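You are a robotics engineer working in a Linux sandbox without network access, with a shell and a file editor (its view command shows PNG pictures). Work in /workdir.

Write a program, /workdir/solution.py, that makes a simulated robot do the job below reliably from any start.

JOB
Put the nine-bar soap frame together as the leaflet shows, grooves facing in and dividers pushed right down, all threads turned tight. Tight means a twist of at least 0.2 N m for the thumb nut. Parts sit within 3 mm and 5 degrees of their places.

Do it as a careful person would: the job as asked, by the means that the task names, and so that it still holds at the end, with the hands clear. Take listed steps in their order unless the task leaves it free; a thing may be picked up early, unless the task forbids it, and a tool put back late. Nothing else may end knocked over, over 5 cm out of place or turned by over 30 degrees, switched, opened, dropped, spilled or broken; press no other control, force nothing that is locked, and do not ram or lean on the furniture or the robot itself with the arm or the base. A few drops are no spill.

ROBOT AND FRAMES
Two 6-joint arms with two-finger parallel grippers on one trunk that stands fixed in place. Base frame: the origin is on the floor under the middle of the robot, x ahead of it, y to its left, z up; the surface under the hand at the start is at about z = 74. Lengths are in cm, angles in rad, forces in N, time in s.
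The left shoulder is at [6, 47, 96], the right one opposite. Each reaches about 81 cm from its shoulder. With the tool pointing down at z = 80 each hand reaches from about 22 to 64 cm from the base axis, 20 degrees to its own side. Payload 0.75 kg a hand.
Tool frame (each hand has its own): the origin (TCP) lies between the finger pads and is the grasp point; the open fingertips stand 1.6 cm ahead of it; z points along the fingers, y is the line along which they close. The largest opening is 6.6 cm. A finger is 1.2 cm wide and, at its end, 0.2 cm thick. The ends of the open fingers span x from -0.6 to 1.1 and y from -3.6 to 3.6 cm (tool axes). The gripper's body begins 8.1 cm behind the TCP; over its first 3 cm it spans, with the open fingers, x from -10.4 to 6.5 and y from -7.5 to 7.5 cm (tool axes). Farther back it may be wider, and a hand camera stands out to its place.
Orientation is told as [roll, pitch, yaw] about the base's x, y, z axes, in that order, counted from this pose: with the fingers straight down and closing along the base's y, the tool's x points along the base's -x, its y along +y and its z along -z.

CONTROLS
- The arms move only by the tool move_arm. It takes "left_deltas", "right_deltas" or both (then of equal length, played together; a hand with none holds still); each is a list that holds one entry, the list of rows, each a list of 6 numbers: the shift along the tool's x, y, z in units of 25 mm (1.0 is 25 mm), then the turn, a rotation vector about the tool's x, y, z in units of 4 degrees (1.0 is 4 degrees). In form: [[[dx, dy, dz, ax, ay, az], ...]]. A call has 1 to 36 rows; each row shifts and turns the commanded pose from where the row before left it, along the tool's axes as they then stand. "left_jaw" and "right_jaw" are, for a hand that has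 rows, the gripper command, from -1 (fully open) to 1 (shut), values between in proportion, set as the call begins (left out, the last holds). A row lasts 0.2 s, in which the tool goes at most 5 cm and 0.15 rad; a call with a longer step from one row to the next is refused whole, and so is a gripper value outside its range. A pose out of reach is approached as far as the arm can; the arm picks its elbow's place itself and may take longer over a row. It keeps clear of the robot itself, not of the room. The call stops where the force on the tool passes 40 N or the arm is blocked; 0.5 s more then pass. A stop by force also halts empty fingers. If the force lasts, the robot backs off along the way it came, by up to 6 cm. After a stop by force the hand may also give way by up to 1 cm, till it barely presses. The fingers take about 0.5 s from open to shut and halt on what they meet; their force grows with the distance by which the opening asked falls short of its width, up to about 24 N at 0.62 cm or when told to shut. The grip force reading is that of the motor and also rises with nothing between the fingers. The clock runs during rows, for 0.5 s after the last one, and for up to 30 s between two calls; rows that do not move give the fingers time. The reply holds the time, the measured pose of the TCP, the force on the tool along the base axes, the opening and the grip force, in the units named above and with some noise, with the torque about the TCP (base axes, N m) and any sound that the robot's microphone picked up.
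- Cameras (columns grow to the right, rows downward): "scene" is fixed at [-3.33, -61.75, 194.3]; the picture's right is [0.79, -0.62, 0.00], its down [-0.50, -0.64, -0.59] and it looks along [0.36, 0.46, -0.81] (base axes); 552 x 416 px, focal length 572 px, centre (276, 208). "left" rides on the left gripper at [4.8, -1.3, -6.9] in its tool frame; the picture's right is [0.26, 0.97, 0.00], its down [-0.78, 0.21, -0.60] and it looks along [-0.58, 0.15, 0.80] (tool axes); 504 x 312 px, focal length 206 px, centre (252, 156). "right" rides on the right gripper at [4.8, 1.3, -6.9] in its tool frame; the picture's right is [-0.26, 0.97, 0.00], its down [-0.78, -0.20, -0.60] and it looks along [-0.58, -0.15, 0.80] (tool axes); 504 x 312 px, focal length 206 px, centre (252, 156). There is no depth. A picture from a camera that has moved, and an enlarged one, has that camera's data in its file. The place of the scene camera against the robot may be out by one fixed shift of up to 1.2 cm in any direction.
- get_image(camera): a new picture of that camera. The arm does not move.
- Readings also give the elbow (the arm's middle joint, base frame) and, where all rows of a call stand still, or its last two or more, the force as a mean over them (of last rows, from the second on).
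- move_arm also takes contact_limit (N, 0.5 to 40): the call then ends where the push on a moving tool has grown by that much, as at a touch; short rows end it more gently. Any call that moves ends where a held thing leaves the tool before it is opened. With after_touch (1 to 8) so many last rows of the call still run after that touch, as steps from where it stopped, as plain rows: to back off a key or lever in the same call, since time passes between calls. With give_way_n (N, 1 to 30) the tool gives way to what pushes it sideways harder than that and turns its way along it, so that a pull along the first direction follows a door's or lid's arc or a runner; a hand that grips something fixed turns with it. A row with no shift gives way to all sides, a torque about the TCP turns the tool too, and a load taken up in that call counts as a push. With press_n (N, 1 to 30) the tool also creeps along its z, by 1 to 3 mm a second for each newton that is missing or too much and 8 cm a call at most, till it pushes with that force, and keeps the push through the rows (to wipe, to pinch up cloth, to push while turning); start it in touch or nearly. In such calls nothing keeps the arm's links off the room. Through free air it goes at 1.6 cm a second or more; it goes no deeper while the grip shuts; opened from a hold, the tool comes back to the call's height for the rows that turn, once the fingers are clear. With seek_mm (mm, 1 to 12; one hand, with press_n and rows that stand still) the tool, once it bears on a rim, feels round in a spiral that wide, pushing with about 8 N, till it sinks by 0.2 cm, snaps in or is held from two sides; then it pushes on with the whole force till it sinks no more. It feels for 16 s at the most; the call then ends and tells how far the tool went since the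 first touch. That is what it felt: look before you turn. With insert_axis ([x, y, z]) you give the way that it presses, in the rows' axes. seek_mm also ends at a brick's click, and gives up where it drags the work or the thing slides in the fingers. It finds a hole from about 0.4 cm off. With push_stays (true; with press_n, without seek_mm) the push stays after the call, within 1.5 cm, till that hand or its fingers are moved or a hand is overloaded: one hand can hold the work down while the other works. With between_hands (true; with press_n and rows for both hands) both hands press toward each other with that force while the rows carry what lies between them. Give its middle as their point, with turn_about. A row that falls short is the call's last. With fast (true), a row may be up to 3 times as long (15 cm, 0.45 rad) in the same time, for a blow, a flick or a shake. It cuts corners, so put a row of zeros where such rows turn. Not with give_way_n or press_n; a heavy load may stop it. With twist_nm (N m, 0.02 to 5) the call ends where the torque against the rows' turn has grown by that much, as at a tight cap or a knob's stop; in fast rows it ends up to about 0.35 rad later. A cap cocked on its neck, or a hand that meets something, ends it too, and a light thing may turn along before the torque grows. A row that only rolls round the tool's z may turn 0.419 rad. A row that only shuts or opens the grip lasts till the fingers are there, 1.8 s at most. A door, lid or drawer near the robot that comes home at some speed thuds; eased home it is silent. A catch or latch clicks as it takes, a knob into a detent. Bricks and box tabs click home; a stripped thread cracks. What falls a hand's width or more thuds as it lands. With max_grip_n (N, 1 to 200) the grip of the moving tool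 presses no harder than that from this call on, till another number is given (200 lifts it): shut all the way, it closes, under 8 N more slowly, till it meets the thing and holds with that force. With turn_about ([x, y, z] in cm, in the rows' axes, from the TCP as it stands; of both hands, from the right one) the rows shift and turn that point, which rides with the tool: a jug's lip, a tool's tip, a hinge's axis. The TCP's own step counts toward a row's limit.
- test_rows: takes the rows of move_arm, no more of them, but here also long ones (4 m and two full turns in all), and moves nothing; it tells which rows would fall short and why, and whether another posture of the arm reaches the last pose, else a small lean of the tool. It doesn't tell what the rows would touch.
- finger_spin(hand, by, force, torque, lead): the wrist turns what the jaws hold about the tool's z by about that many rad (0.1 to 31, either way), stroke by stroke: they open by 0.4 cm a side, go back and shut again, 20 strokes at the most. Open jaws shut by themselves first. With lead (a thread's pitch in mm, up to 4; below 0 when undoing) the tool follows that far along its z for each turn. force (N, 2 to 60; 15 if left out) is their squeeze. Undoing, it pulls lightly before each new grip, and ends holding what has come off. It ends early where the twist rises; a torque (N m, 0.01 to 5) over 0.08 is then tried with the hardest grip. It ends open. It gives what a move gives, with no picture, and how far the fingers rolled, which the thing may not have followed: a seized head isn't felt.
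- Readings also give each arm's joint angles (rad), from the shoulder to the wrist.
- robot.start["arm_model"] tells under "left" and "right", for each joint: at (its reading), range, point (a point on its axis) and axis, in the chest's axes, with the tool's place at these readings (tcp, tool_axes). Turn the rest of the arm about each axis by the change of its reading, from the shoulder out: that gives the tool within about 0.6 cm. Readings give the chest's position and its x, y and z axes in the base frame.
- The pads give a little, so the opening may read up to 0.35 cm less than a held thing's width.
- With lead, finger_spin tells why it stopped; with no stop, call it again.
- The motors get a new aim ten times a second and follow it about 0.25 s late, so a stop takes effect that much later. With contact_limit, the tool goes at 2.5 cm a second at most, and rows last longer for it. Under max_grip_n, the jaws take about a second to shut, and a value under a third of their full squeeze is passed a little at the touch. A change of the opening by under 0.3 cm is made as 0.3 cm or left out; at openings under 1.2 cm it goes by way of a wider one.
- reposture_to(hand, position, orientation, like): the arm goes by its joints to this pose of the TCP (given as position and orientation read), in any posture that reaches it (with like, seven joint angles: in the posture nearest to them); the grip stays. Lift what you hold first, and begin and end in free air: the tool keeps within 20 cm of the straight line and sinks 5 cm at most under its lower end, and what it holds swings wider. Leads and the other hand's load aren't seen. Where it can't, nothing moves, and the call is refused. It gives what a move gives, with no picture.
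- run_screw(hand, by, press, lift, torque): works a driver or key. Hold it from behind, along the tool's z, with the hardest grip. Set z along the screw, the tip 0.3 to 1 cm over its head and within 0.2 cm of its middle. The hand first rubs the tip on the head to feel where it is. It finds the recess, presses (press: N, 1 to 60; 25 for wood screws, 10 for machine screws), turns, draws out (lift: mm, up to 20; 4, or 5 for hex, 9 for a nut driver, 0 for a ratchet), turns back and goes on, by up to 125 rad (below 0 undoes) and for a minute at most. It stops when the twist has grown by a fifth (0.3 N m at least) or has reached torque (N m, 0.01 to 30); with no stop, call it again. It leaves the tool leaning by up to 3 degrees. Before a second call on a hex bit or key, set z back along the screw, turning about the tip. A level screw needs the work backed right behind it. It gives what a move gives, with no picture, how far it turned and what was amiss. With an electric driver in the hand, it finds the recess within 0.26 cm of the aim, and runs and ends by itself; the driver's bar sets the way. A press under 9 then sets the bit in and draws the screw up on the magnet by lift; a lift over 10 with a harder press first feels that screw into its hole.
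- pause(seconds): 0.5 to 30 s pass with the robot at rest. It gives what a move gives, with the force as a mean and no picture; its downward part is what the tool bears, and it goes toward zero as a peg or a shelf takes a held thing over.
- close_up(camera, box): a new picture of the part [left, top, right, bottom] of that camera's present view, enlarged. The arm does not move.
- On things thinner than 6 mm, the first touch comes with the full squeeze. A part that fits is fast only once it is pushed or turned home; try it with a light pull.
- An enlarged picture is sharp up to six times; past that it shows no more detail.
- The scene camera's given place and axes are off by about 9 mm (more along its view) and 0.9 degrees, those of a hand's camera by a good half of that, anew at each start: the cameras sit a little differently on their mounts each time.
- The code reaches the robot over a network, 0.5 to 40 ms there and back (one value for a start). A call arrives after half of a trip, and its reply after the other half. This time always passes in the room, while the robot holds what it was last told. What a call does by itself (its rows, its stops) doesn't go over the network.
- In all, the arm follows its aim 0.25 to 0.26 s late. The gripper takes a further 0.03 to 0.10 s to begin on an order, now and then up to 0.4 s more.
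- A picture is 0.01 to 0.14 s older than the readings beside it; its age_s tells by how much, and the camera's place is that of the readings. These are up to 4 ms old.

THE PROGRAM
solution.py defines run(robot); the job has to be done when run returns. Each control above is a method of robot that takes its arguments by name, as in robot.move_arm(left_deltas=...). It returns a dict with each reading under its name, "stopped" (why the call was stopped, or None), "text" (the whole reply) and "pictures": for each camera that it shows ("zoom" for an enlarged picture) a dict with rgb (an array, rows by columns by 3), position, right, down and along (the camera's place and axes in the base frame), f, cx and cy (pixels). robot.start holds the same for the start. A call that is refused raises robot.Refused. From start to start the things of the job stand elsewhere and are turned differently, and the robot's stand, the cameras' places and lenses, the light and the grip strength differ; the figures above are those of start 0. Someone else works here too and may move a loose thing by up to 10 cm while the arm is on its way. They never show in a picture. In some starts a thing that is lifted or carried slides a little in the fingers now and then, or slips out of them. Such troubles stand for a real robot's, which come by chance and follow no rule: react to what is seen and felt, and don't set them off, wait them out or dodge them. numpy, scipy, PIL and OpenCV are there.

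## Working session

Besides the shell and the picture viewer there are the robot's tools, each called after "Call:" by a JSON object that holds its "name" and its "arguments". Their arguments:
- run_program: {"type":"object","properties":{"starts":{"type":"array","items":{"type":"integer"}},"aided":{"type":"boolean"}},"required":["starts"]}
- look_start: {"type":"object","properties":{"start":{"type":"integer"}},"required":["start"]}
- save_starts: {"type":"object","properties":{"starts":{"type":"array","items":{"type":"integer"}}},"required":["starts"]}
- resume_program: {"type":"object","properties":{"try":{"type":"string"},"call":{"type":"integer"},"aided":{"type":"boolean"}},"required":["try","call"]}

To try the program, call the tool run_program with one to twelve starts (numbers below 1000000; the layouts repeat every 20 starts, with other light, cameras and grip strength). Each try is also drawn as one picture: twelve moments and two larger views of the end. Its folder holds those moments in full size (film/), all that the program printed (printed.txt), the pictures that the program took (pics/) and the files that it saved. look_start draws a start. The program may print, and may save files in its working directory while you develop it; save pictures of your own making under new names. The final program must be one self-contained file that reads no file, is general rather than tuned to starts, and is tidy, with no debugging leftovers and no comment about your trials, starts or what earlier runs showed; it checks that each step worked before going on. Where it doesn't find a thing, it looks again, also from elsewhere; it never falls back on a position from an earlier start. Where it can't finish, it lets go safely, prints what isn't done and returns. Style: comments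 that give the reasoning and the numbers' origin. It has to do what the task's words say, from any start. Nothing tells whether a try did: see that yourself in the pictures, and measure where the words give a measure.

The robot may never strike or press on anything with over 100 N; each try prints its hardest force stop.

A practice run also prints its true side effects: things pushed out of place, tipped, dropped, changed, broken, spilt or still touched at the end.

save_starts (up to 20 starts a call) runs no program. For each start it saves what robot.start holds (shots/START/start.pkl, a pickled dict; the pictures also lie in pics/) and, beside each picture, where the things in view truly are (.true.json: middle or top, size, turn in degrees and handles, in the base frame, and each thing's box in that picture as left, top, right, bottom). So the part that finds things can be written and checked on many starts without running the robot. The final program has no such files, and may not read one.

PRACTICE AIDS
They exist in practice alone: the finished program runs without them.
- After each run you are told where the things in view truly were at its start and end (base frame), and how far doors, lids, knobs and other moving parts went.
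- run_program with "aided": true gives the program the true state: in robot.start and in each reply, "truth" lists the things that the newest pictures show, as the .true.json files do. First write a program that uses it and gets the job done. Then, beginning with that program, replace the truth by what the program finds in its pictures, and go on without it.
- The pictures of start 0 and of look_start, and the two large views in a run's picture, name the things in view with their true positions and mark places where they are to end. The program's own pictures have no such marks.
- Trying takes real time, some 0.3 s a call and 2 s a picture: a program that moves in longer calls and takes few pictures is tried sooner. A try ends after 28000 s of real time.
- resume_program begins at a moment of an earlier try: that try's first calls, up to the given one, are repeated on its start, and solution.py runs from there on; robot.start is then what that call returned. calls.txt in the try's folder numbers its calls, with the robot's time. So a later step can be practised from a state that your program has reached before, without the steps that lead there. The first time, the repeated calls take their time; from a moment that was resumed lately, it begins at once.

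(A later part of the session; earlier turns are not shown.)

Call:
{"name": "run_program", "arguments": {"starts": [100,101,102,104,105,106,107,109,110,111,114,117], "aided": true}}

```text
start 100: the program ran to its end; ended at 1797 s after 970 calls; force stops 0; side effects: none; picture: runs/030_start100/film.png
truly, at the start (base frame, cm): frame base middle [51.7, -1.7, 78.4], turned 170.0 degrees; frame side middle [53.2, 30.9, 77.1], turned -88.0 degrees; frame side middle [57.6, 31.0, 77.1], turned -88.0 degrees; frame end middle [53.8, -27.5, 77.1], turned -90.0 degrees; frame end middle [58.2, -27.5, 77.1], turned -90.0 degrees; long divider middle [45.6, 30.7, 76.9], turned -88.0 degrees; long divider middle [49.2, 30.8, 76.9], turned -88.0 degrees; cross divider middle [46.2, -27.5, 76.9], turned -90.0 degrees; cross divider middle [49.8, -27.5, 76.9], turned -90.0 degrees; clamp bar middle [41.4, 30.5, 76.2], turned -88.0 degrees; clamp bar middle [30.6, 28.8, 74.6], turned -95.0 degrees; thumb nut middle [32.0, -6.2, 74.8], turned -146.0 degrees; thumb nut middle [39.7, -25.1, 75.6], turned 90.0 degrees; thumb nut middle [38.5, -30.6, 75.6], turned -5.0 degrees; thumb nut middle [69.7, -37.5, 74.8], turned -123.0 degrees; short parts rack middle [48.2, -27.5, 75.1], turned -90.0 degrees
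truly, at the end (base frame, cm): frame base middle [37.7, 0.4, 78.3], turned -177.0 degrees; frame side middle [37.4, 8.4, 77.8], turned 2.0 degrees; frame side middle [38.1, -7.7, 77.8], turned -177.0 degrees; frame end middle [27.3, 0.0, 77.7], turned 93.0 degrees; frame end middle [48.1, 0.8, 77.9], turned -88.0 degrees; long divider middle [37.6, 2.9, 78.0], turned 2.0 degrees; long divider middle [37.8, -2.2, 78.0], turned 2.0 degrees; cross divider middle [34.4, 0.2, 77.9], turned -87.0 degrees; cross divider middle [41.0, 0.5, 78.0], turned -88.0 degrees; clamp bar middle [38.2, -7.7, 80.7], turned -178.0 degrees; clamp bar middle [37.4, 8.3, 80.7], turned 3.0 degrees; thumb nut middle [25.6, 7.9, 81.9], turned 45.0 degrees; thumb nut middle [49.1, 8.9, 82.2], turned -170.0 degrees; long parts rack middle [47.6, 30.7, 75.1], turned -88.0 degrees; short parts rack middle [48.1, -27.5, 75.1], turned -90.0 degrees; microwave door middle [5.6, -73.6, 104.0], turned to 0.0 degrees (shut 0.0, open 100.0)
truly, parts that move: microwave door turns from 0 (shut) to 100 (open) degrees: 0 at the start, 0 to 0 on the way, 0 at the end
The frame is together and all nuts are tight.
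 330.  ])}
[967 2023s] tight 39.9 [0.29 0.33 0.42] [0.05 0.02 0.04] TRUE [49.1, 8.9, 82.2] y-170.0 t1
[967 2023s] checkpoint t 1785.1
[970 2026s] end

start 101: the program ran to its end; ended at 1547 s after 833 calls; force stops 0; side effects: none; picture: runs/030_start101/film.png
truly, at the start (base frame, cm): frame base middle [51.2, -0.5, 78.4], turned -90.0 degrees; frame side middle [53.6, 29.5, 77.1], turned -88.0 degrees; frame side middle [58.0, 29.7, 77.1], turned -88.0 degrees; frame end middle [53.8, -27.5, 77.1], turned -90.0 degrees; frame end middle [58.2, -27.5, 77.1], turned -90.0 degrees; long divider middle [46.0, 29.3, 76.9], turned -88.0 degrees; long divider middle [49.6, 29.4, 76.9], turned -88.0 degrees; cross divider middle [46.2, -27.5, 76.9], turned -90.0 degrees; cross divider middle [49.8, -27.5, 76.9], turned -90.0 degrees; clamp bar middle [41.9, 29.1, 76.2], turned -88.0 degrees; clamp bar middle [34.0, 21.1, 75.2], turned -105.0 degrees; thumb nut middle [66.3, -13.3, 74.8], turned -130.0 degrees; thumb nut middle [39.7, -25.1, 75.6], turned 90.0 degrees; thumb nut middle [39.7, -29.9, 75.6], turned 90.0 degrees; thumb nut middle [51.6, -40.2, 74.8], turned -4.0 degrees; long parts rack middle [48.0, 29.3, 75.1], turned -88.0 degrees
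truly, at the end (base frame, cm): frame base middle [37.6, -2.7, 78.4], turned -89.0 degrees; frame side middle [45.7, -2.4, 77.9], turned -89.0 degrees; frame side middle [29.6, -2.8, 77.9], turned 92.0 degrees; frame end middle [38.0, -13.1, 77.9], turned -178.0 degrees; frame end middle [37.5, 7.8, 77.9], turned 2.0 degrees; long divider middle [35.1, -2.7, 78.1], turned -89.0 degrees; long divider middle [40.3, -2.6, 78.1], turned 91.0 degrees; cross divider middle [37.8, -6.0, 78.1], turned -178.0 degrees; cross divider middle [37.7, 0.7, 78.1], turned -178.0 degrees; clamp bar middle [45.8, -2.5, 80.8], turned 91.0 degrees; clamp bar middle [29.7, -2.9, 80.8], turned -88.0 degrees; thumb nut middle [29.3, 8.9, 82.2], turned 30.0 degrees; thumb nut middle [29.9, -14.7, 82.2], turned 27.0 degrees; thumb nut middle [46.0, -14.2, 82.2], turned -65.0 degrees; long parts rack middle [48.1, 29.3, 75.1], turned -88.0 degrees; short parts rack middle [48.2, -27.5, 75.1], turned -90.0 degrees
The frame is together and all nuts are tight.
8, 284.  ])}
[830 1779s] tight 39.6 [0.2  0.33 0.38] [0.02 0.01 0.03] TRUE [29.3, 8.9, 82.2] y30.0 t0
[830 1779s] checkpoint t 1531.4
[833 1783s] end

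start 102: the program ran to its end; ended at 365 s after 164 calls; force stops 1, the hardest at 40 N; side effects: none; picture: runs/030_start102/film.png
truly, at the start (base frame, cm): frame base middle [49.9, -1.2, 78.4], turned -84.0 degrees; frame side middle [54.6, 29.7, 77.1], turned -88.0 degrees; frame side middle [59.0, 29.9, 77.1], turned -88.0 degrees; frame end middle [53.8, -27.5, 77.1], turned -90.0 degrees; frame end middle [58.2, -27.5, 77.1], turned -90.0 degrees; long divider middle [47.0, 29.4, 76.9], turned -88.0 degrees; long divider middle [50.6, 29.5, 76.9], turned -88.0 degrees; cross divider middle [46.2, -27.5, 76.9], turned -90.0 degrees; cross divider middle [49.8, -27.5, 76.9], turned -90.0 degrees; clamp bar middle [42.8, 29.2, 76.2], turned -88.0 degrees; clamp bar middle [38.8, 29.1, 76.2], turned -88.0 degrees; thumb nut middle [43.1, -44.2, 74.8], turned -24.0 degrees; thumb nut middle [39.7, -25.1, 75.6], turned 90.0 degrees; thumb nut middle [39.7, -29.9, 75.6], turned 90.0 degrees; thumb nut middle [32.1, -14.2, 74.8], turned 106.0 degrees; short parts rack middle [48.2, -27.5, 75.1], turned -90.0 degrees
truly, at the end (base frame, cm): frame base middle [38.5, -2.2, 78.4], turned -91.0 degrees; frame side middle [46.5, -2.4, 80.3], turned -91.0 degrees; frame side middle [30.4, -2.2, 77.9], turned 89.0 degrees; frame end middle [53.8, -27.5, 77.1], turned -90.0 degrees; frame end middle [58.2, -27.5, 77.1], turned -90.0 degrees; long divider middle [47.0, 29.4, 76.9], turned -88.0 degrees; long divider middle [50.6, 29.5, 76.9], turned -88.0 degrees; cross divider middle [46.2, -27.5, 76.9], turned -90.0 degrees; cross divider middle [49.8, -27.5, 76.9], turned -90.0 degrees; clamp bar middle [42.8, 29.2, 76.2], turned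 -88.0 degrees; clamp bar middle [38.8, 29.1, 76.2], turned -88.0 degrees; thumb nut middle [43.1, -44.2, 74.8], turned -24.0 degrees; thumb nut middle [39.7, -25.1, 75.6], turned 90.0 degrees; thumb nut middle [39.7, -29.9, 75.6], turned 90.0 degrees; thumb nut middle [32.4, 17.4, 74.8], turned 156.0 degrees; long parts rack middle [49.0, 29.5, 75.1], turned -88.0 degrees
Not done: 1 side(s) not in place, 2 end(s) not in place, 2 long divider(s) not in place, 2 cross divider(s) not in place, 2 bar(s) not in place, 4 nut(s) not in place, 4 nut(s) not tight. Last trouble: no hand can bring a side from where it lies to where it has to go.
g a side from where it lies to where it has to go
[163 740s] TROUBLE no hand can bring a side from where it lies to where it has to go
[164 741s] end

start 104: the program ran to its end; ended at 1759 s after 936 calls; force stops 0; side effects: none; picture: runs/030_start104/film.png
truly, at the start (base frame, cm): frame base middle [46.6, 3.4, 78.4], turned -177.0 degrees; frame side middle [49.5, 30.3, 77.1], turned -91.0 degrees; frame side middle [53.9, 30.3, 77.1], turned -91.0 degrees; frame end middle [48.8, -22.5, 77.1], turned -90.0 degrees; frame end middle [53.2, -22.5, 77.1], turned -90.0 degrees; long divider middle [41.9, 30.5, 76.9], turned -91.0 degrees; long divider middle [45.5, 30.4, 76.9], turned -91.0 degrees; cross divider middle [41.2, -22.5, 76.9], turned -90.0 degrees; cross divider middle [44.8, -22.5, 76.9], turned -90.0 degrees; clamp bar middle [37.7, 30.5, 76.2], turned -91.0 degrees; clamp bar middle [29.2, 35.0, 75.0], turned 81.0 degrees; thumb nut middle [27.3, -6.8, 74.8], turned -19.0 degrees; thumb nut middle [34.7, -20.1, 75.6], turned 90.0 degrees; thumb nut middle [34.7, -24.9, 75.6],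 turned 90.0 degrees; thumb nut middle [41.9, -35.8, 74.8], turned 25.0 degrees; long parts rack middle [43.9, 30.4, 75.1], turned -91.0 degrees
truly, at the end (base frame, cm): frame base middle [35.9, 2.0, 78.4], turned -179.0 degrees; frame side middle [35.7, 10.1, 77.9], turned 1.0 degrees; frame side middle [36.1, -6.0, 77.9], turned -179.0 degrees; frame end middle [46.4, 2.3, 77.9], turned -89.0 degrees; frame end middle [25.5, 1.7, 77.9], turned 92.0 degrees; long divider middle [35.9, 4.6, 78.1], turned 2.0 degrees; long divider middle [36.0, -0.5, 78.1], turned 2.0 degrees; cross divider middle [32.6, 1.9, 78.1], turned -88.0 degrees; cross divider middle [39.3, 2.1, 78.1], turned -89.0 degrees; clamp bar middle [35.7, 10.0, 80.8], turned 1.0 degrees; clamp bar middle [36.2, -6.1, 80.8], turned -179.0 degrees; thumb nut middle [23.9, 9.8, 82.2], turned -147.0 degrees; thumb nut middle [47.5, 10.4, 82.2], turned 29.0 degrees; thumb nut middle [47.9, -5.7, 82.2], turned 20.0 degrees; thumb nut middle [24.3, -6.3, 82.2], turned -6.0 degrees; long parts rack middle [44.0, 30.4, 75.1], turned -91.0 degrees
The frame is together and all nuts are tight.
, 243.  ])}
[933 1986s] tight 39.0 [0.2  0.21 0.37] [0.04 0.03 0.03] TRUE [47.5, 10.4, 82.2] y29.0 t0
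[933 1986s] checkpoint t 1745.6
[936 1989s] end

start 105: the program ran to its end; ended at 1525 s after 819 calls; force stops 0; side effects: none; picture: runs/030_start105/film.png
truly, at the start (base frame, cm): frame base middle [49.5, -15.5, 78.4], turned -82.0 degrees; frame side middle [50.1, 14.6, 77.1], turned -92.0 degrees; frame side middle [54.5, 14.5, 77.1], turned -92.0 degrees; frame end middle [48.8, -42.5, 77.1], turned -90.0 degrees; frame end middle [53.2, -42.5, 77.1], turned -90.0 degrees; long divider middle [42.5, 14.9, 76.9], turned -92.0 degrees; long divider middle [46.1, 14.8, 76.9], turned -92.0 degrees; cross divider middle [41.2, -42.5, 76.9], turned -90.0 degrees; cross divider middle [44.8, -42.5, 76.9], turned -90.0 degrees; clamp bar middle [38.3, 15.0, 76.2], turned -92.0 degrees; clamp bar middle [31.5, 15.1, 75.7], turned -81.0 degrees; thumb nut middle [31.0, -8.7, 74.8], turned 173.0 degrees; thumb nut middle [34.7, -40.1, 75.6], turned 90.0 degrees; thumb nut middle [34.7, -44.9, 75.6], turned 90.0 degrees; thumb nut middle [37.8, -59.7, 74.8], turned 99.0 degrees; short parts rack middle [43.2, -42.5, 75.1], turned -90.0 degrees
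truly, at the end (base frame, cm): frame base middle [33.7, -13.7, 78.4], turned -92.0 degrees; frame side middle [25.7, -13.3, 77.9], turned 88.0 degrees; frame side middle [41.8, -13.9, 77.9], turned -92.0 degrees; frame end middle [33.4, -24.1, 77.9], turned 178.0 degrees; frame end middle [34.1, -3.2, 77.9], turned -2.0 degrees; long divider middle [31.2, -13.5, 78.1], turned 88.0 degrees; long divider middle [36.2, -13.7, 78.1], turned -92.0 degrees; cross divider middle [33.6, -17.0, 78.1], turned 178.0 degrees; cross divider middle [33.8, -10.3, 78.1], turned 178.0 degrees; clamp bar middle [41.8, -13.9, 80.8], turned -92.0 degrees; clamp bar middle [25.8, -13.4, 80.8], turned -92.0 degrees; thumb nut middle [42.2, -2.2, 82.2], turned -127.0 degrees; thumb nut middle [25.2, -25.2, 82.2], turned 47.0 degrees; thumb nut middle [41.3, -25.7, 82.2], turned -1.0 degrees; thumb nut middle [26.1, -1.6, 82.2], turned 90.0 degrees; short parts rack middle [43.3, -42.5, 75.1], turned -90.0 degrees
The frame is together and all nuts are tight.
, 271.  ])}
[816 1744s] tight 40.9 [0.25 0.28 0.31] [0.02 0.02 0.02] TRUE [26.1, -1.6, 82.2] y90.0 t0
[816 1744s] checkpoint t 1511.3
[819 1748s] end

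start 106: the program ran to its end; ended at 1683 s after 894 calls; force stops 0; side effects: none; picture: runs/030_start106/film.png
truly, at the start (base frame, cm): frame base middle [51.2, -0.5, 78.4], turned -90.0 degrees; frame side middle [53.6, 29.7, 77.1], turned -86.0 degrees; frame side middle [57.9, 30.0, 77.1], turned -86.0 degrees; frame end middle [53.8, -27.5, 77.1], turned -90.0 degrees; frame end middle [58.2, -27.5, 77.1], turned -90.0 degrees; long divider middle [46.0, 29.2, 76.9], turned -86.0 degrees; long divider middle [49.6, 29.4, 76.9], turned -86.0 degrees; cross divider middle [46.2, -27.5, 76.9], turned -90.0 degrees; cross divider middle [49.8, -27.5, 76.9], turned -90.0 degrees; clamp bar middle [41.8, 28.9, 76.2], turned -86.0 degrees; clamp bar middle [33.2, 20.6, 74.6], turned -86.0 degrees; thumb nut middle [37.1, -17.9, 75.6], turned -119.0 degrees; thumb nut middle [39.7, -25.1, 75.6], turned 90.0 degrees; thumb nut middle [39.7, -29.9, 75.6], turned 90.0 degrees; thumb nut middle [32.5, -32.8, 74.8], turned -67.0 degrees; long parts rack middle [48.0, 29.3, 75.1], turned -86.0 degrees
truly, at the end (base frame, cm): frame base middle [37.5, -2.1, 78.4], turned -92.0 degrees; frame side middle [45.6, -2.3, 77.9], turned -92.0 degrees; frame side middle [29.4, -1.8, 77.9], turned 88.0 degrees; frame end middle [37.1, -12.5, 77.9], turned 178.0 degrees; frame end middle [37.8, 8.4, 77.9], turned -2.0 degrees; long divider middle [34.8, -2.0, 78.1], turned -92.0 degrees; long divider middle [39.9, -2.1, 78.1], turned 88.0 degrees; cross divider middle [37.3, -5.4, 78.1], turned 178.0 degrees; cross divider middle [37.5, 1.3, 78.1], turned 178.0 degrees; clamp bar middle [45.6, -2.4, 80.8], turned 88.0 degrees; clamp bar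 middle [29.5, -1.9, 80.8], turned -92.0 degrees; thumb nut middle [45.1, -14.2, 82.2], turned 160.0 degrees; thumb nut middle [29.0, -13.6, 82.2], turned 15.0 degrees; thumb nut middle [29.9, 10.0, 82.2], turned 74.0 degrees; thumb nut middle [46.0, 9.4, 82.2], turned -96.0 degrees; long parts rack middle [47.8, 29.3, 75.1], turned -86.0 degrees
The frame is together and all nuts are tight.
, 238.  ])}
[890 1841s] tight 39.6 [0.19 0.2  0.41] [0.03 0.01 0.05] TRUE [29.9, 10.0, 82.2] y74.0 t0
[890 1841s] checkpoint t 1663.2
[894 1847s] end

start 107: the program ran to its end; ended at 1572 s after 843 calls; force stops 0; side effects: none; picture: runs/030_start107/film.png
truly, at the start (base frame, cm): frame base middle [48.1, -1.8, 78.4], turned -177.0 degrees; frame side middle [50.4, 31.1, 77.1], turned -85.0 degrees; frame side middle [54.8, 31.5, 77.1], turned -85.0 degrees; frame end middle [48.8, -27.5, 77.1], turned -90.0 degrees; frame end middle [53.2, -27.5, 77.1], turned -90.0 degrees; long divider middle [42.8, 30.5, 76.9], turned -85.0 degrees; long divider middle [46.4, 30.8, 76.9], turned -85.0 degrees; cross divider middle [41.2, -27.5, 76.9], turned -90.0 degrees; cross divider middle [44.8, -27.5, 76.9], turned -90.0 degrees; clamp bar middle [38.6, 30.1, 76.2], turned -85.0 degrees; clamp bar middle [27.6, 37.3, 74.6], turned 91.0 degrees; thumb nut middle [42.9, -43.0, 74.8], turned 175.0 degrees; thumb nut middle [34.7, -25.1, 75.6], turned 90.0 degrees; thumb nut middle [34.7, -29.9, 75.6], turned 90.0 degrees; thumb nut middle [27.9, -24.5, 74.8], turned 14.0 degrees; long parts rack middle [44.8, 30.6, 75.1], turned -85.0 degrees
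truly, at the end (base frame, cm): frame base middle [35.6, 2.6, 78.4], turned 178.0 degrees; frame side middle [35.8, 10.6, 77.9], turned -2.0 degrees; frame side middle [35.3, -5.5, 77.9], turned 178.0 degrees; frame end middle [46.1, 2.3, 77.9], turned -92.0 degrees; frame end middle [25.1, 2.9, 77.9], turned 88.0 degrees; long divider middle [35.6, 5.1, 78.1], turned -2.0 degrees; long divider middle [35.4, 0.0, 78.1], turned -2.0 degrees; cross divider middle [32.2, 2.7, 78.1], turned -92.0 degrees; cross divider middle [38.9, 2.5, 78.1], turned -92.0 degrees; clamp bar middle [35.8, 10.6, 80.8], turned -2.0 degrees; clamp bar middle [35.4, -5.5, 80.8], turned -2.0 degrees; thumb nut middle [47.6, 10.2, 82.2], turned 163.0 degrees; thumb nut middle [47.1, -5.9, 82.2], turned 156.0 degrees; thumb nut middle [24.0, 11.0, 82.2], turned 36.0 degrees; thumb nut middle [23.5, -5.1, 82.2], turned -59.0 degrees; long parts rack middle [44.8, 30.6, 75.1], turned -85.0 degrees
The frame is together and all nuts are tight.
6.  ])}
[839 1757s] tight 39.7 [0.27 0.3  0.4 ] [ 0.03 -0.    0.03] TRUE [47.6, 10.2, 82.2] y163.0 t0
[839 1757s] checkpoint t 1555.6
[843 1762s] end

start 109: the program ran to its end; ended at 2157 s after 1146 calls; force stops 0; side effects: none; picture: runs/030_start109/film.png
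truly, at the start (base frame, cm): frame base middle [57.2, -7.7, 78.4], turned 171.0 degrees; frame side middle [59.0, 22.9, 77.1], turned -86.0 degrees; frame side middle [63.4, 23.2, 77.1], turned -86.0 degrees; frame end middle [58.8, -32.5, 77.1], turned -90.0 degrees; frame end middle [63.2, -32.5, 77.1], turned -90.0 degrees; long divider middle [51.4, 22.3, 76.9], turned -86.0 degrees; long divider middle [55.0, 22.6, 76.9], turned -86.0 degrees; cross divider middle [51.2, -32.5, 76.9], turned -90.0 degrees; cross divider middle [54.8, -32.5, 76.9], turned -90.0 degrees; clamp bar middle [47.3, 22.0, 76.2], turned -86.0 degrees; clamp bar middle [41.5, 27.0, 76.2], turned -87.0 degrees; thumb nut middle [51.3, -48.3, 74.8], turned 66.0 degrees; thumb nut middle [44.7, -30.1, 75.6], turned 90.0 degrees; thumb nut middle [44.7, -34.9, 75.6], turned 90.0 degrees; thumb nut middle [37.0, -29.7, 74.8], turned 60.0 degrees; short parts rack middle [53.2, -32.5, 75.1], turned -90.0 degrees
truly, at the end (base frame, cm): frame base middle [43.1, -5.0, 78.4], turned 174.0 degrees; frame side middle [44.0, 3.0, 77.9], turned -6.0 degrees; frame side middle [42.2, -12.9, 77.9], turned 174.0 degrees; frame end middle [32.7, -3.8, 77.9], turned 84.0 degrees; frame end middle [53.5, -6.1, 77.9], turned -96.0 degrees; long divider middle [43.4, -2.4, 78.1], turned 174.0 degrees; long divider middle [42.9, -7.4, 78.1], turned -6.0 degrees; cross divider middle [39.8, -4.5, 78.1], turned -96.0 degrees; cross divider middle [46.4, -5.3, 78.1], turned 84.0 degrees; clamp bar middle [44.0, 2.9, 80.8], turned -6.0 degrees; clamp bar middle [42.3, -13.0, 80.8], turned 174.0 degrees; thumb nut middle [54.0, -14.2, 82.2], turned 33.0 degrees; thumb nut middle [32.2, 4.3, 82.2],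 turned 70.0 degrees; thumb nut middle [30.5, -11.7, 82.2], turned 71.0 degrees; thumb nut middle [55.7, 1.8, 82.2], turned 62.0 degrees; short parts rack middle [53.3, -32.5, 75.1], turned -90.0 degrees
The frame is together and all nuts are tight.
392.  ])}
[1143 2215s] tight 41.1 [0.18 0.28 0.37] [0.03 0.04 0.02] TRUE [55.7, 1.8, 82.2] y62.0 t0
[1143 2215s] checkpoint t 2143.1
[1146 2218s] end

start 110: the program ran to its end; ended at 1559 s after 839 calls; force stops 0; side effects: none; picture: runs/030_start110/film.png
truly, at the start (base frame, cm): frame base middle [51.5, 3.9, 78.4], turned -82.0 degrees; frame side middle [49.5, 35.7, 77.1], turned -94.0 degrees; frame side middle [53.9, 35.4, 77.1], turned -94.0 degrees; frame end middle [48.8, -22.5, 77.1], turned -90.0 degrees; frame end middle [53.2, -22.5, 77.1], turned -90.0 degrees; long divider middle [41.9, 36.3, 76.9], turned -94.0 degrees; long divider middle [45.5, 36.0, 76.9], turned -94.0 degrees; cross divider middle [41.2, -22.5, 76.9], turned -90.0 degrees; cross divider middle [44.8, -22.5, 76.9], turned -90.0 degrees; clamp bar middle [37.7, 36.6, 76.2], turned -94.0 degrees; clamp bar middle [33.7, 36.9, 76.2], turned -94.0 degrees; thumb nut middle [31.2, 17.4, 74.8], turned -177.0 degrees; thumb nut middle [34.7, -20.1, 75.6], turned 90.0 degrees; thumb nut middle [34.7, -24.9, 75.6], turned 90.0 degrees; thumb nut middle [40.4, -34.0, 74.8], turned 116.0 degrees; long parts rack middle [43.9, 36.1, 75.1], turned -94.0 degrees
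truly, at the end (base frame, cm): frame base middle [32.6, 2.6, 78.4], turned -89.0 degrees; frame side middle [40.6, 2.7, 77.9], turned -89.0 degrees; frame side middle [24.5, 2.6, 77.9], turned 91.0 degrees; frame end middle [32.7, -7.8, 77.9], turned -179.0 degrees; frame end middle [32.5, 13.1, 77.9], turned 1.0 degrees; long divider middle [30.0, 2.6, 78.1], turned -89.0 degrees; long divider middle [35.1, 2.7, 78.1], turned -89.0 degrees; cross divider middle [32.6, -0.7, 78.1], turned -179.0 degrees; cross divider middle [32.5, 6.0, 78.1], turned 1.0 degrees; clamp bar middle [40.7, 2.7, 80.8], turned -89.0 degrees; clamp bar middle [24.6, 2.4, 80.8], turned -89.0 degrees; thumb nut middle [40.5, 14.5, 82.2], turned 125.0 degrees; thumb nut middle [24.6, -9.3, 82.2], turned 10.0 degrees; thumb nut middle [40.7, -9.1, 82.2], turned 2.0 degrees; thumb nut middle [24.4, 14.3, 82.2], turned 143.0 degrees; long parts rack middle [43.8, 36.1, 75.1], turned -94.0 degrees
truly, parts that move: microwave door turns from 0 (shut) to 100 (open) degrees: 0 at the start, 0 to 0 on the way, 0 at the end
The frame is together and all nuts are tight.
 244.  ])}
[835 1782s] tight 39.8 [0.24 0.32 0.47] [0.01 0.01 0.06] TRUE [24.4, 14.3, 82.2] y143.0 t0
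[835 1782s] checkpoint t 1542.6
[839 1787s] end

start 111: the program ran to its end; ended at 1947 s after 996 calls; force stops 0; side effects: none; picture: runs/030_start111/film.png
truly, at the start (base frame, cm): frame base middle [50.3, -1.6, 78.4], turned -89.0 degrees; frame side middle [53.1, 28.7, 77.1], turned -94.0 degrees; frame side middle [57.5, 28.4, 77.1], turned -94.0 degrees; frame end middle [53.8, -27.5, 77.1], turned -90.0 degrees; frame end middle [58.2, -27.5, 77.1], turned -90.0 degrees; long divider middle [45.5, 29.3, 76.9], turned -94.0 degrees; long divider middle [49.1, 29.0, 76.9], turned -94.0 degrees; cross divider middle [46.2, -27.5, 76.9], turned -90.0 degrees; cross divider middle [49.8, -27.5, 76.9], turned -90.0 degrees; clamp bar middle [41.3, 29.6, 76.2], turned -94.0 degrees; clamp bar middle [32.0, 28.5, 75.0], turned 77.0 degrees; thumb nut middle [32.8, -2.1, 74.8], turned 63.0 degrees; thumb nut middle [39.7, -25.1, 75.6], turned 90.0 degrees; thumb nut middle [39.7, -29.9, 75.6], turned 90.0 degrees; thumb nut middle [41.6, -44.7, 74.8], turned 90.0 degrees; long parts rack middle [47.5, 29.2, 75.1], turned -94.0 degrees
truly, at the end (base frame, cm): frame base middle [38.3, -2.7, 78.4], turned -92.0 degrees; frame side middle [46.4, -2.9, 77.9], turned -92.0 degrees; frame side middle [30.3, -2.4, 77.9], turned 88.0 degrees; frame end middle [38.0, -13.1, 77.9], turned 178.0 degrees; frame end middle [38.8, 7.8, 77.9], turned -2.0 degrees; long divider middle [35.8, -2.6, 78.1], turned -92.0 degrees; long divider middle [40.9, -2.7, 78.1], turned -92.0 degrees; cross divider middle [38.2, -6.0, 78.1], turned 178.0 degrees; cross divider middle [38.5, 0.7, 78.1], turned 178.0 degrees; clamp bar middle [30.3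, -2.5, 80.8], turned -92.0 degrees; clamp bar middle [46.4, -2.9, 80.8], turned -93.0 degrees; thumb nut middle [29.8, -14.2, 82.2], turned -49.0 degrees; thumb nut middle [45.9, -14.8, 82.2], turned 33.0 degrees; thumb nut middle [30.7, 9.4, 82.2], turned 70.0 degrees; thumb nut middle [46.8, 8.8, 82.2], turned 88.0 degrees; long parts rack middle [47.4, 29.2, 75.1], turned -94.0 degrees
The frame is together and all nuts are tight.
175.  ])}
[993 2097s] tight 39.3 [0.28 0.3  0.35] [ 0.02 -0.    0.05] TRUE [30.7, 9.4, 82.2] y70.0 t0
[993 2097s] checkpoint t 1930.3
[996 2100s] end

start 114: the program ran to its end; ended at 1590 s after 829 calls; force stops 0; side effects: none; picture: runs/030_start114/film.png
truly, at the start (base frame, cm): frame base middle [50.7, 4.8, 78.4], turned -91.0 degrees; frame side middle [53.0, 34.2, 77.1], turned -91.0 degrees; frame side middle [57.4, 34.2, 77.1], turned -91.0 degrees; frame end middle [53.8, -22.5, 77.1], turned -90.0 degrees; frame end middle [58.2, -22.5, 77.1], turned -90.0 degrees; long divider middle [45.4, 34.4, 76.9], turned -91.0 degrees; long divider middle [49.0, 34.3, 76.9], turned -91.0 degrees; cross divider middle [46.2, -22.5, 76.9], turned -90.0 degrees; cross divider middle [49.8, -22.5, 76.9], turned -90.0 degrees; clamp bar middle [41.2, 34.5, 76.2], turned -91.0 degrees; clamp bar middle [37.2, 34.6, 76.2], turned -91.0 degrees; thumb nut middle [36.0, -31.8, 75.6], turned -29.0 degrees; thumb nut middle [39.7, -20.1, 75.6], turned 90.0 degrees; thumb nut middle [39.7, -24.9, 75.6], turned 90.0 degrees; thumb nut middle [34.2, -25.1, 75.0], turned -165.0 degrees; long parts rack middle [47.4, 34.4, 75.1], turned -91.0 degrees
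truly, at the end (base frame, cm): frame base middle [39.6, 3.0, 78.4], turned -83.0 degrees; frame side middle [47.6, 4.0, 77.9], turned -83.0 degrees; frame side middle [31.6, 2.1, 77.9], turned 97.0 degrees; frame end middle [40.9, -7.4, 77.9], turned -173.0 degrees; frame end middle [38.5, 13.4, 77.9], turned 6.0 degrees; long divider middle [37.1, 2.8, 78.1], turned -83.0 degrees; long divider middle [42.2, 3.4, 78.1], turned -83.0 degrees; cross divider middle [40.1, -0.3, 78.1], turned -174.0 degrees; cross divider middle [39.3, 6.4, 78.1], turned 6.0 degrees; clamp bar middle [47.7, 3.9, 80.8], turned 97.0 degrees; clamp bar middle [31.7, 2.0, 80.8], turned -83.0 degrees; thumb nut middle [32.9, -9.6, 82.2], turned -84.0 degrees; thumb nut middle [48.9, -7.8, 82.2], turned 11.0 degrees; thumb nut middle [30.3, 13.8, 82.2], turned -117.0 degrees; thumb nut middle [46.3, 15.7, 82.2], turned -159.0 degrees; long parts rack middle [47.4, 34.4, 75.1], turned -91.0 degrees
The frame is together and all nuts are tight.
300.  ])}
[825 1807s] tight 39.8 [0.29 0.34 0.44] [0.03 0.01 0.02] TRUE [30.3, 13.8, 82.2] y-117.0 t0
[825 1807s] checkpoint t 1571.9
[829 1811s] end

start 117: the program ran to its end; ended at 537 s after 214 calls; force stops 0; side effects: none; picture: runs/030_start117/film.png
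truly, at the start (base frame, cm): frame base middle [51.5, -0.7, 78.4], turned -91.0 degrees; frame side middle [54.9, 31.9, 77.1], turned -91.0 degrees; frame side middle [59.3, 31.8, 77.1], turned -91.0 degrees; frame end middle [53.8, -27.5, 77.1], turned -90.0 degrees; frame end middle [58.2, -27.5, 77.1], turned -90.0 degrees; long divider middle [47.3, 32.0, 76.9], turned -91.0 degrees; long divider middle [50.9, 31.9, 76.9], turned -91.0 degrees; cross divider middle [46.2, -27.5, 76.9], turned -90.0 degrees; cross divider middle [49.8, -27.5, 76.9], turned -90.0 degrees; clamp bar middle [43.1, 32.1, 76.2], turned -91.0 degrees; clamp bar middle [29.2, 20.8, 74.6], turned 90.0 degrees; thumb nut middle [39.0, -41.4, 74.8], turned 60.0 degrees; thumb nut middle [39.7, -25.1, 75.6], turned 90.0 degrees; thumb nut middle [39.7, -29.9, 75.6], turned 90.0 degrees; thumb nut middle [30.4, -33.6, 74.8], turned 1.0 degrees; long parts rack middle [49.3, 32.0, 75.1], turned -91.0 degrees
truly, at the end (base frame, cm): frame base middle [39.1, -2.5, 78.4], turned -90.0 degrees; frame side middle [32.8, -47.8, 76.3], turned -91.0 degrees; frame side middle [31.2, -2.5, 80.4], turned 89.0 degrees; frame end middle [53.8, -27.5, 77.1], turned -90.0 degrees; frame end middle [58.2, -27.5, 77.1], turned -90.0 degrees; long divider middle [47.2, 32.0, 76.9], turned -91.0 degrees; long divider middle [50.8, 31.9, 76.9], turned -91.0 degrees; cross divider middle [46.2, -27.5, 76.9], turned -90.0 degrees; cross divider middle [49.8, -27.5, 76.9], turned -90.0 degrees; clamp bar middle [43.0, 32.1, 76.2], turned -91.0 degrees; clamp bar middle [32.8, 28.9, 74.6], turned 90.0 degrees; thumb nut middle [39.0, -41.4, 74.8], turned 60.0 degrees; thumb nut middle [39.7, -25.1,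 75.6], turned 90.0 degrees; thumb nut middle [39.7, -29.9, 75.6], turned 90.0 degrees; thumb nut middle [30.4, -33.6, 74.8], turned 1.0 degrees; long parts rack middle [49.2, 32.0, 75.1], turned -91.0 degrees
Not done: 2 side(s) not in place, 2 end(s) not in place, 2 long divider(s) not in place, 2 cross divider(s) not in place, 2 bar(s) not in place, 4 nut(s) not in place, 4 nut(s) not tight. Last trouble: the right arm has no clear way to [31. -3. 88.].

[200 964s] shut side 1.03 [ 0.08  0.01 -0.06] [-0.    0.2   0.16]
[202 968s] TROUBLE the right arm has no clear way to [31. -3. 88.]
[214 1055s] end
```

```bash
cd /workdir && cp -r src old/src_0745 && cut -c1-220 runs/030_start102/log.txt | grep -v "^ " | sed -n 1,200p | tail -70
```

```text
[24 260s] judged {base: array([  0.85,   0.81, 108.  ]), nut: array([ 0.9 ,  0.88, 59.  ])}
[30 263s] shut nut 2.56 [0.13 0.03 0.09] [ 0.03  0.15 -0.07]
[32 271s] stand by right 0.2 True
[35 276s] judged {nut: array([  0.89,   0.87, 171.  ])}
[43 284s] judged {nut: array([  0.87,   0.83, 318.  ])}
[43 284s] put down nut [31.84 17.45 74.84] TRUE [32.4, 17.4, 74.8] y156.0 t0
[43 284s] checkpoint t 97.0
[43 287s] base goal [37.75 -2.01 74.  ] [ 0.  0. 90.] []
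[47 300s] judged {base: array([  0.84,   0.79, 399.  ])}
[49 304s] judged {base: array([  0.87,   0.85, 393.  ])}
[58 309s] shut base 3.02 [ 0.03 -0.12  0.06] [0.2  0.22 0.01]
[59 310s] shut base 3.02 [-0.03 -0.06 -0.04] [-0.07 -0.19  0.18]
[59 310s] pull [-11.72  -1.01  -0.11] [3.02, 3.02]
[60 313s] pull [-0.7  -0.05 -0.01] [3.02, 3.02]
[61 315s] pull [ 0.03 -0.01  0.  ] [3.02, 3.02]
[68 323s] judged {base: array([   0.87,    0.84, 1230.  ])}
[68 323s] base at [37.67 -1.94 74.  ] 90.1731273246765
[68 323s] checkpoint t 145.6
[68 325s] base goal False []
[68 326s] plan side left 0.2 True [0.35 0.   4.25] [  0. 180.   0.]
[72 337s] judged {side: array([ 0.84,  0.76, 76.  ])}
[73 338s] grooves [np.float64(15.0), np.float64(22.0)]
[75 341s] judged {side: array([  0.8 ,   0.74, 113.  ])}
[84 346s] shut side 1.01 [ 0.1  -0.09 -0.29] [0.13 0.2  0.01]
[87 358s] stand by right 0.7 True
[91 366s] judged {base: array([  0.88,   0.84, 680.  ]), side: array([  0.92,   0.84, 379.  ])}
[91 366s] over side [-0.31  0.31  7.2  -0.31  0.35  7.55]
[95 371s] judged {base: array([  0.9 ,   0.86, 678.  ]), side: array([  0.94,   0.85, 365.  ])}
[95 371s] over side [-0.18  0.23  5.12 -0.18  0.3   5.26]
[96 372s] servo [0.01 0.14 5.02 0.01 0.12 4.98]
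[97 373s] servo [-0.04  0.08  4.99 -0.04  0.05  5.02]
[98 373s] servo [ 0.   -0.11  4.4   0.   -0.01  4.4 ]
[99 374s] servo [-0.06 -0.06  3.94 -0.06 -0.03  3.96]
[102 379s] judged {base: array([  0.91,   0.87, 642.  ]), side: array([  0.91,   0.79, 334.  ])}
[102 379s] entered [-0.07 -0.05  3.91 -0.07 -0.04  3.96]
[104 381s] down [ 0.06 -0.    0.18  0.06  0.05  0.07]
[109 386s] judged {base: array([  0.88,   0.83, 380.  ]), side: array([  0.8 ,   0.62, 276.  ])}
[109 386s] seated side [0.06 0.08 0.01 0.06 0.02 0.04] TRUE [30.1, -2.1, 77.9] y90.0 t0
[109 386s] checkpoint t 218.8
[109 387s] plan side left 2.0 True [2.76 0.   4.26] [  -0. -164.   -0.]
[113 396s] judged {side: array([ 1.  ,  0.91, 56.  ])}
[114 396s] grooves [np.float64(14.5), np.float64(27.5)]
[116 401s] judged {side: array([  0.83,   0.8 , 103.  ])}
[120 403s] shut side 1.01 [ 0.06 -0.05  0.01] [-0.11  0.08 -0.09]
[122 410s] stand by right 0.78 True
[126 416s] judged {base: array([  0.95,   0.95, 516.  ]), side: array([  0.83,   0.7 , 287.  ])}
[126 416s] over side [ 0.04 -0.    7.07  0.04 -0.16  7.06]
[130 422s] judged {base: array([  0.93,   0.91, 549.  ]), side: array([  0.89,   0.8 , 291.  ])}
[130 422s] over side [ 0.21 -0.21  5.57  0.22 -0.07  5.05]
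[131 423s] servo [ 0.08 -0.03  4.43  0.08 -0.02  4.3 ]
[132 424s] servo [-0.13 -0.08  4.21 -0.13 -0.09  4.28]
[133 425s] servo [-0.1  -0.02  3.89 -0.1  -0.05  3.96]
[136 430s] judged {base: array([  0.91,   0.88, 569.  ]), side: array([  0.91,   0.72, 299.  ])}
[136 430s] entered [-0.15 -0.04  3.71 -0.15 -0.08  4.23]
[138 433s] stopped: stopped in row 4 (left hand): the force on the tool passed its limit at 40 N (the readings are from after the stop); the commanded pose is now the measured one
[138 433s] down [-0.42 -0.43  1.75 -0.41 -0.34  2.33]
[144 445s] wider base [  0.36   0.34 654.  ] [  0.88   0.87 685.  ]
[144 448s] judged {base: array([  0.88,   0.87, 685.  ]), side: array([  0.35,   0.25, 306.  ])}
[144 448s] TROUBLE a side is not where it was
[156 551s] refind base [0.55, np.float64(0.71), np.float64(0.7), np.float64(0.7), np.float64(0.7)]
[156 698s] relocated side []
[156 702s] TROUBLE no hand can bring a side from where it lies to where it has to go
[157 714s] TROUBLE no hand can bring a side from where it lies to where it has to go
[158 718s] TROUBLE no hand can bring a side from where it lies to where it has to go
[159 722s] TROUBLE no hand can bring a side from where it lies to where it has to go
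[160 727s] TROUBLE no hand can bring a side from where it lies to where it has to go
[161 730s] TROUBLE no hand can bring a side from where it lies to where it has to go
[162 734s] TROUBLE no hand can bring a side from where it lies to where it has to go
[163 740s] TROUBLE no hand can bring a side from where it lies to where it has to go
[164 741s] end
```

```bash
cd /workdir && cut -c1-220 runs/030_start117/log.txt | tail -90
```

```text
[20 282s] checkpoint t 29.0
[20 286s] base goal [38.75 -2.62 74.  ] [ 0.  0. 90.] [bar]
[22 304s] judged {base: array([ 0.99,  0.8 , 74.  ]), bar: array([ 1.  ,  0.94, 65.  ])}
[24 306s] judged {base: array([ 1.  ,  0.75, 38.  ]), bar: array([  0.88,   0.87, 116.  ])}
[27 308s] shut bar 1.9 [0.08 0.   0.03] [0.06 0.11 0.22]
[29 312s] stand by right 0.1 True
[33 318s] judged {bar: array([  0.97,   0.96, 515.  ])}
[42 328s] judged {bar: array([  0.97,   0.95, 688.  ])}
[42 328s] put down bar [32.81 28.96 74.6 ] TRUE [32.8, 28.9, 74.6] y90.0 t0
[42 328s] checkpoint t 90.9
[42 329s] base goal [38.75 -2.6  74.  ] [ 0.  0. 90.] []
[44 336s] judged {base: array([  0.85,   0.81, 357.  ])}
[46 341s] judged {base: array([  0.87,   0.85, 380.  ])}
[51 344s] shut base 3.04 [-0.    0.01  0.11] [ 0.09  0.12 -0.19]
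[52 345s] shut base 3.04 [-0.02 -0.02  0.02] [-0.11 -0.02 -0.06]
[52 345s] pull [-12.91  -2.04   0.01] [3.04, 3.04]
[53 348s] pull [-0.51 -0.12  0.  ] [3.04, 3.04]
[60 355s] judged {base: array([   0.89,    0.89, 1091.  ])}
[60 355s] base at [39.27 -2.53 74.  ] 89.79895239188473
[60 355s] checkpoint t 124.9
[60 357s] base goal False []
[60 359s] plan side left 0.1 True [0.35 0.   4.25] [  0. 180.   0.]
[64 370s] judged {side: array([  0.55,   0.54, 105.  ])}
[65 371s] grooves [np.float64(-1.5), np.float64(3.0)]
[67 373s] judged {side: array([  0.62,   0.62, 152.  ])}
[71 376s] shut side 1.03 [ 0.06  0.05 -0.  ] [-0.23  0.18  0.2 ]
[74 391s] stand by right 0.7 False
[74 392s] stand by right 0.7 False
[74 392s] stand by right 0.6 False
[74 392s] stand by right 0.6 True
[78 402s] wider side [  0.54   0.39 460.  ] [  0.87   0.88 459.  ]
[78 402s] judged {base: array([   0.87,    0.84, 1060.  ]), side: array([  0.87,   0.88, 459.  ])}
[78 402s] over side [-0.26  0.5   6.56 -0.26  0.34  7.11]
[82 405s] judged {base: array([   0.88,    0.84, 1100.  ]), side: array([  0.91,   0.89, 466.  ])}
[82 405s] over side [0.15 0.25 5.5  0.15 0.19 5.46]
[83 407s] servo [0.06 0.2  5.44 0.06 0.2  5.36]
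[84 407s] servo [-0.19 -0.1   4.87 -0.19 -0.1   5.03]
[85 408s] servo [0.13 0.11 5.19 0.13 0.15 5.08]
[86 409s] servo [-0.11 -0.05  4.82 -0.11  0.01  4.9 ]
[87 410s] servo [-0.04  0.01  4.97 -0.04 -0.04  5.01]
[88 410s] servo [-0.04 -0.01  4.05 -0.04 -0.07  4.09]
[91 413s] judged {base: array([  0.91,   0.86, 947.  ]), side: array([  0.87,   0.82, 434.  ])}
[91 413s] entered [-0.   -0.04  4.09 -0.   -0.09  4.13]
[93 416s] down [0.62 0.21 0.91 0.63 0.3  0.35]
[99 428s] wider side [  0.18   0.09 482.  ] [  0.23   0.2  483.  ]
[99 428s] judged {base: array([  0.88,   0.83, 933.  ]), side: array([  0.23,   0.2 , 483.  ])}
[99 428s] TROUBLE a side is not where it was
[106 444s] relocated side ['side']
[110 526s] relocated side ['side']
[116 703s] relocated side ['side']
[136 821s] found []
[136 822s] checkpoint t 314.4
[136 823s] base goal False []
[136 825s] plan side left 0.3 True [-0.35  0.    4.25] [180.   0.   0.]
[138 835s] judged {base: array([ 0.88,  0.77, 57.  ]), side: array([  0.86,   0.78, 139.  ])}
[139 836s] grooves [np.float64(35.5), np.float64(44.0)]
[141 838s] judged {base: array([ 0.82,  0.73, 76.  ]), side: array([  0.85,   0.84, 173.  ])}
[144 840s] shut side 1.03 [-0.04  0.01  0.04] [-0.   -0.04  0.19]
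[147 847s] TROUBLE the left arm has no clear way to [31. -2. 87.]
[148 848s] plan side left 3.3 True [-0.35  0.    4.25] [180.   0.   0.]
[148 848s] TROUBLE the left arm has no clear way to [31. -2. 87.]
[149 851s] plan side left 5.7 False [-0.35  0.    4.25] [180.   0.   0.]
[151 865s] stand by right 0.7 True
[155 880s] judged {base: array([  0.87,   0.85, 673.  ]), side: array([  0.7 ,   0.71, 474.  ])}
[164 891s] judged {base: array([  0.89,   0.84, 783.  ]), side: array([  0.77,   0.77, 500.  ])}
[164 891s] put down side [36.22 -2.53 78.32] TRUE [36.1, -2.5, 78.3] y90.0 t0
[164 891s] checkpoint t 404.2
[164 893s] plan side right 0.0 True [-0.35  0.    4.25] [180.   0.   0.]
[167 900s] judged {base: array([ 0.98,  0.95, 88.  ]), side: array([ 0.7 ,  0.61, 92.  ])}
[168 901s] grooves [np.float64(13.0), np.float64(15.0)]
[170 904s] judged {base: array([ 0.97,  0.94, 71.  ]), side: array([  0.68,   0.49, 108.  ])}
[173 906s] shut side 1.03 [-0.    0.05  0.22] [-0.1   0.23  0.15]
[175 910s] TROUBLE the right arm has no clear way to [31. -2. 87.]
[176 910s] plan side right 3.0 True [-0.35  0.    4.25] [180.   0.   0.]
[176 910s] TROUBLE the right arm has no clear way to [31. -2. 87.]
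[177 914s] plan side right 4.5 False [-0.35  0.    4.25] [180.   0.   0.]
[179 923s] stand by left 0.7 True
[182 932s] wider side [  0.78   0.42 339.  ] [  0.82   0.63 335.  ]
[182 932s] judged {base: array([  0.86,   0.83, 287.  ]), side: array([  0.82,   0.63, 335.  ])}
[189 940s] judged {base: array([  0.87,   0.84, 352.  ]), side: array([  0.8 ,   0.78, 337.  ])}
[189 940s] put down side [39.18 -2.62 78.27] TRUE [39.0, -2.6, 78.3] y-91.0 t0
[189 940s] checkpoint t 460.9
[189 947s] plan side right 0.3 True [0.35 0.   4.25] [  0. 180.   0.]
[193 959s] wider side [ 0.69  0.5  86.  ] [ 0.88  0.56 64.  ]
[193 959s] judged {base: array([ 0.98,  0.95, 89.  ]), side: array([ 0.88,  0.56, 64.  ])}
[194 959s] grooves [np.float64(12.5), np.float64(15.5)]
[196 962s] judged {base: array([ 0.97,  0.94, 92.  ]), side: array([  0.8 ,   0.79, 126.  ])}
[200 964s] shut side 1.03 [ 0.08  0.01 -0.06] [-0.    0.2   0.16]
[202 968s] TROUBLE the right arm has no clear way to [31. -3. 88.]
[214 1055s] end
```

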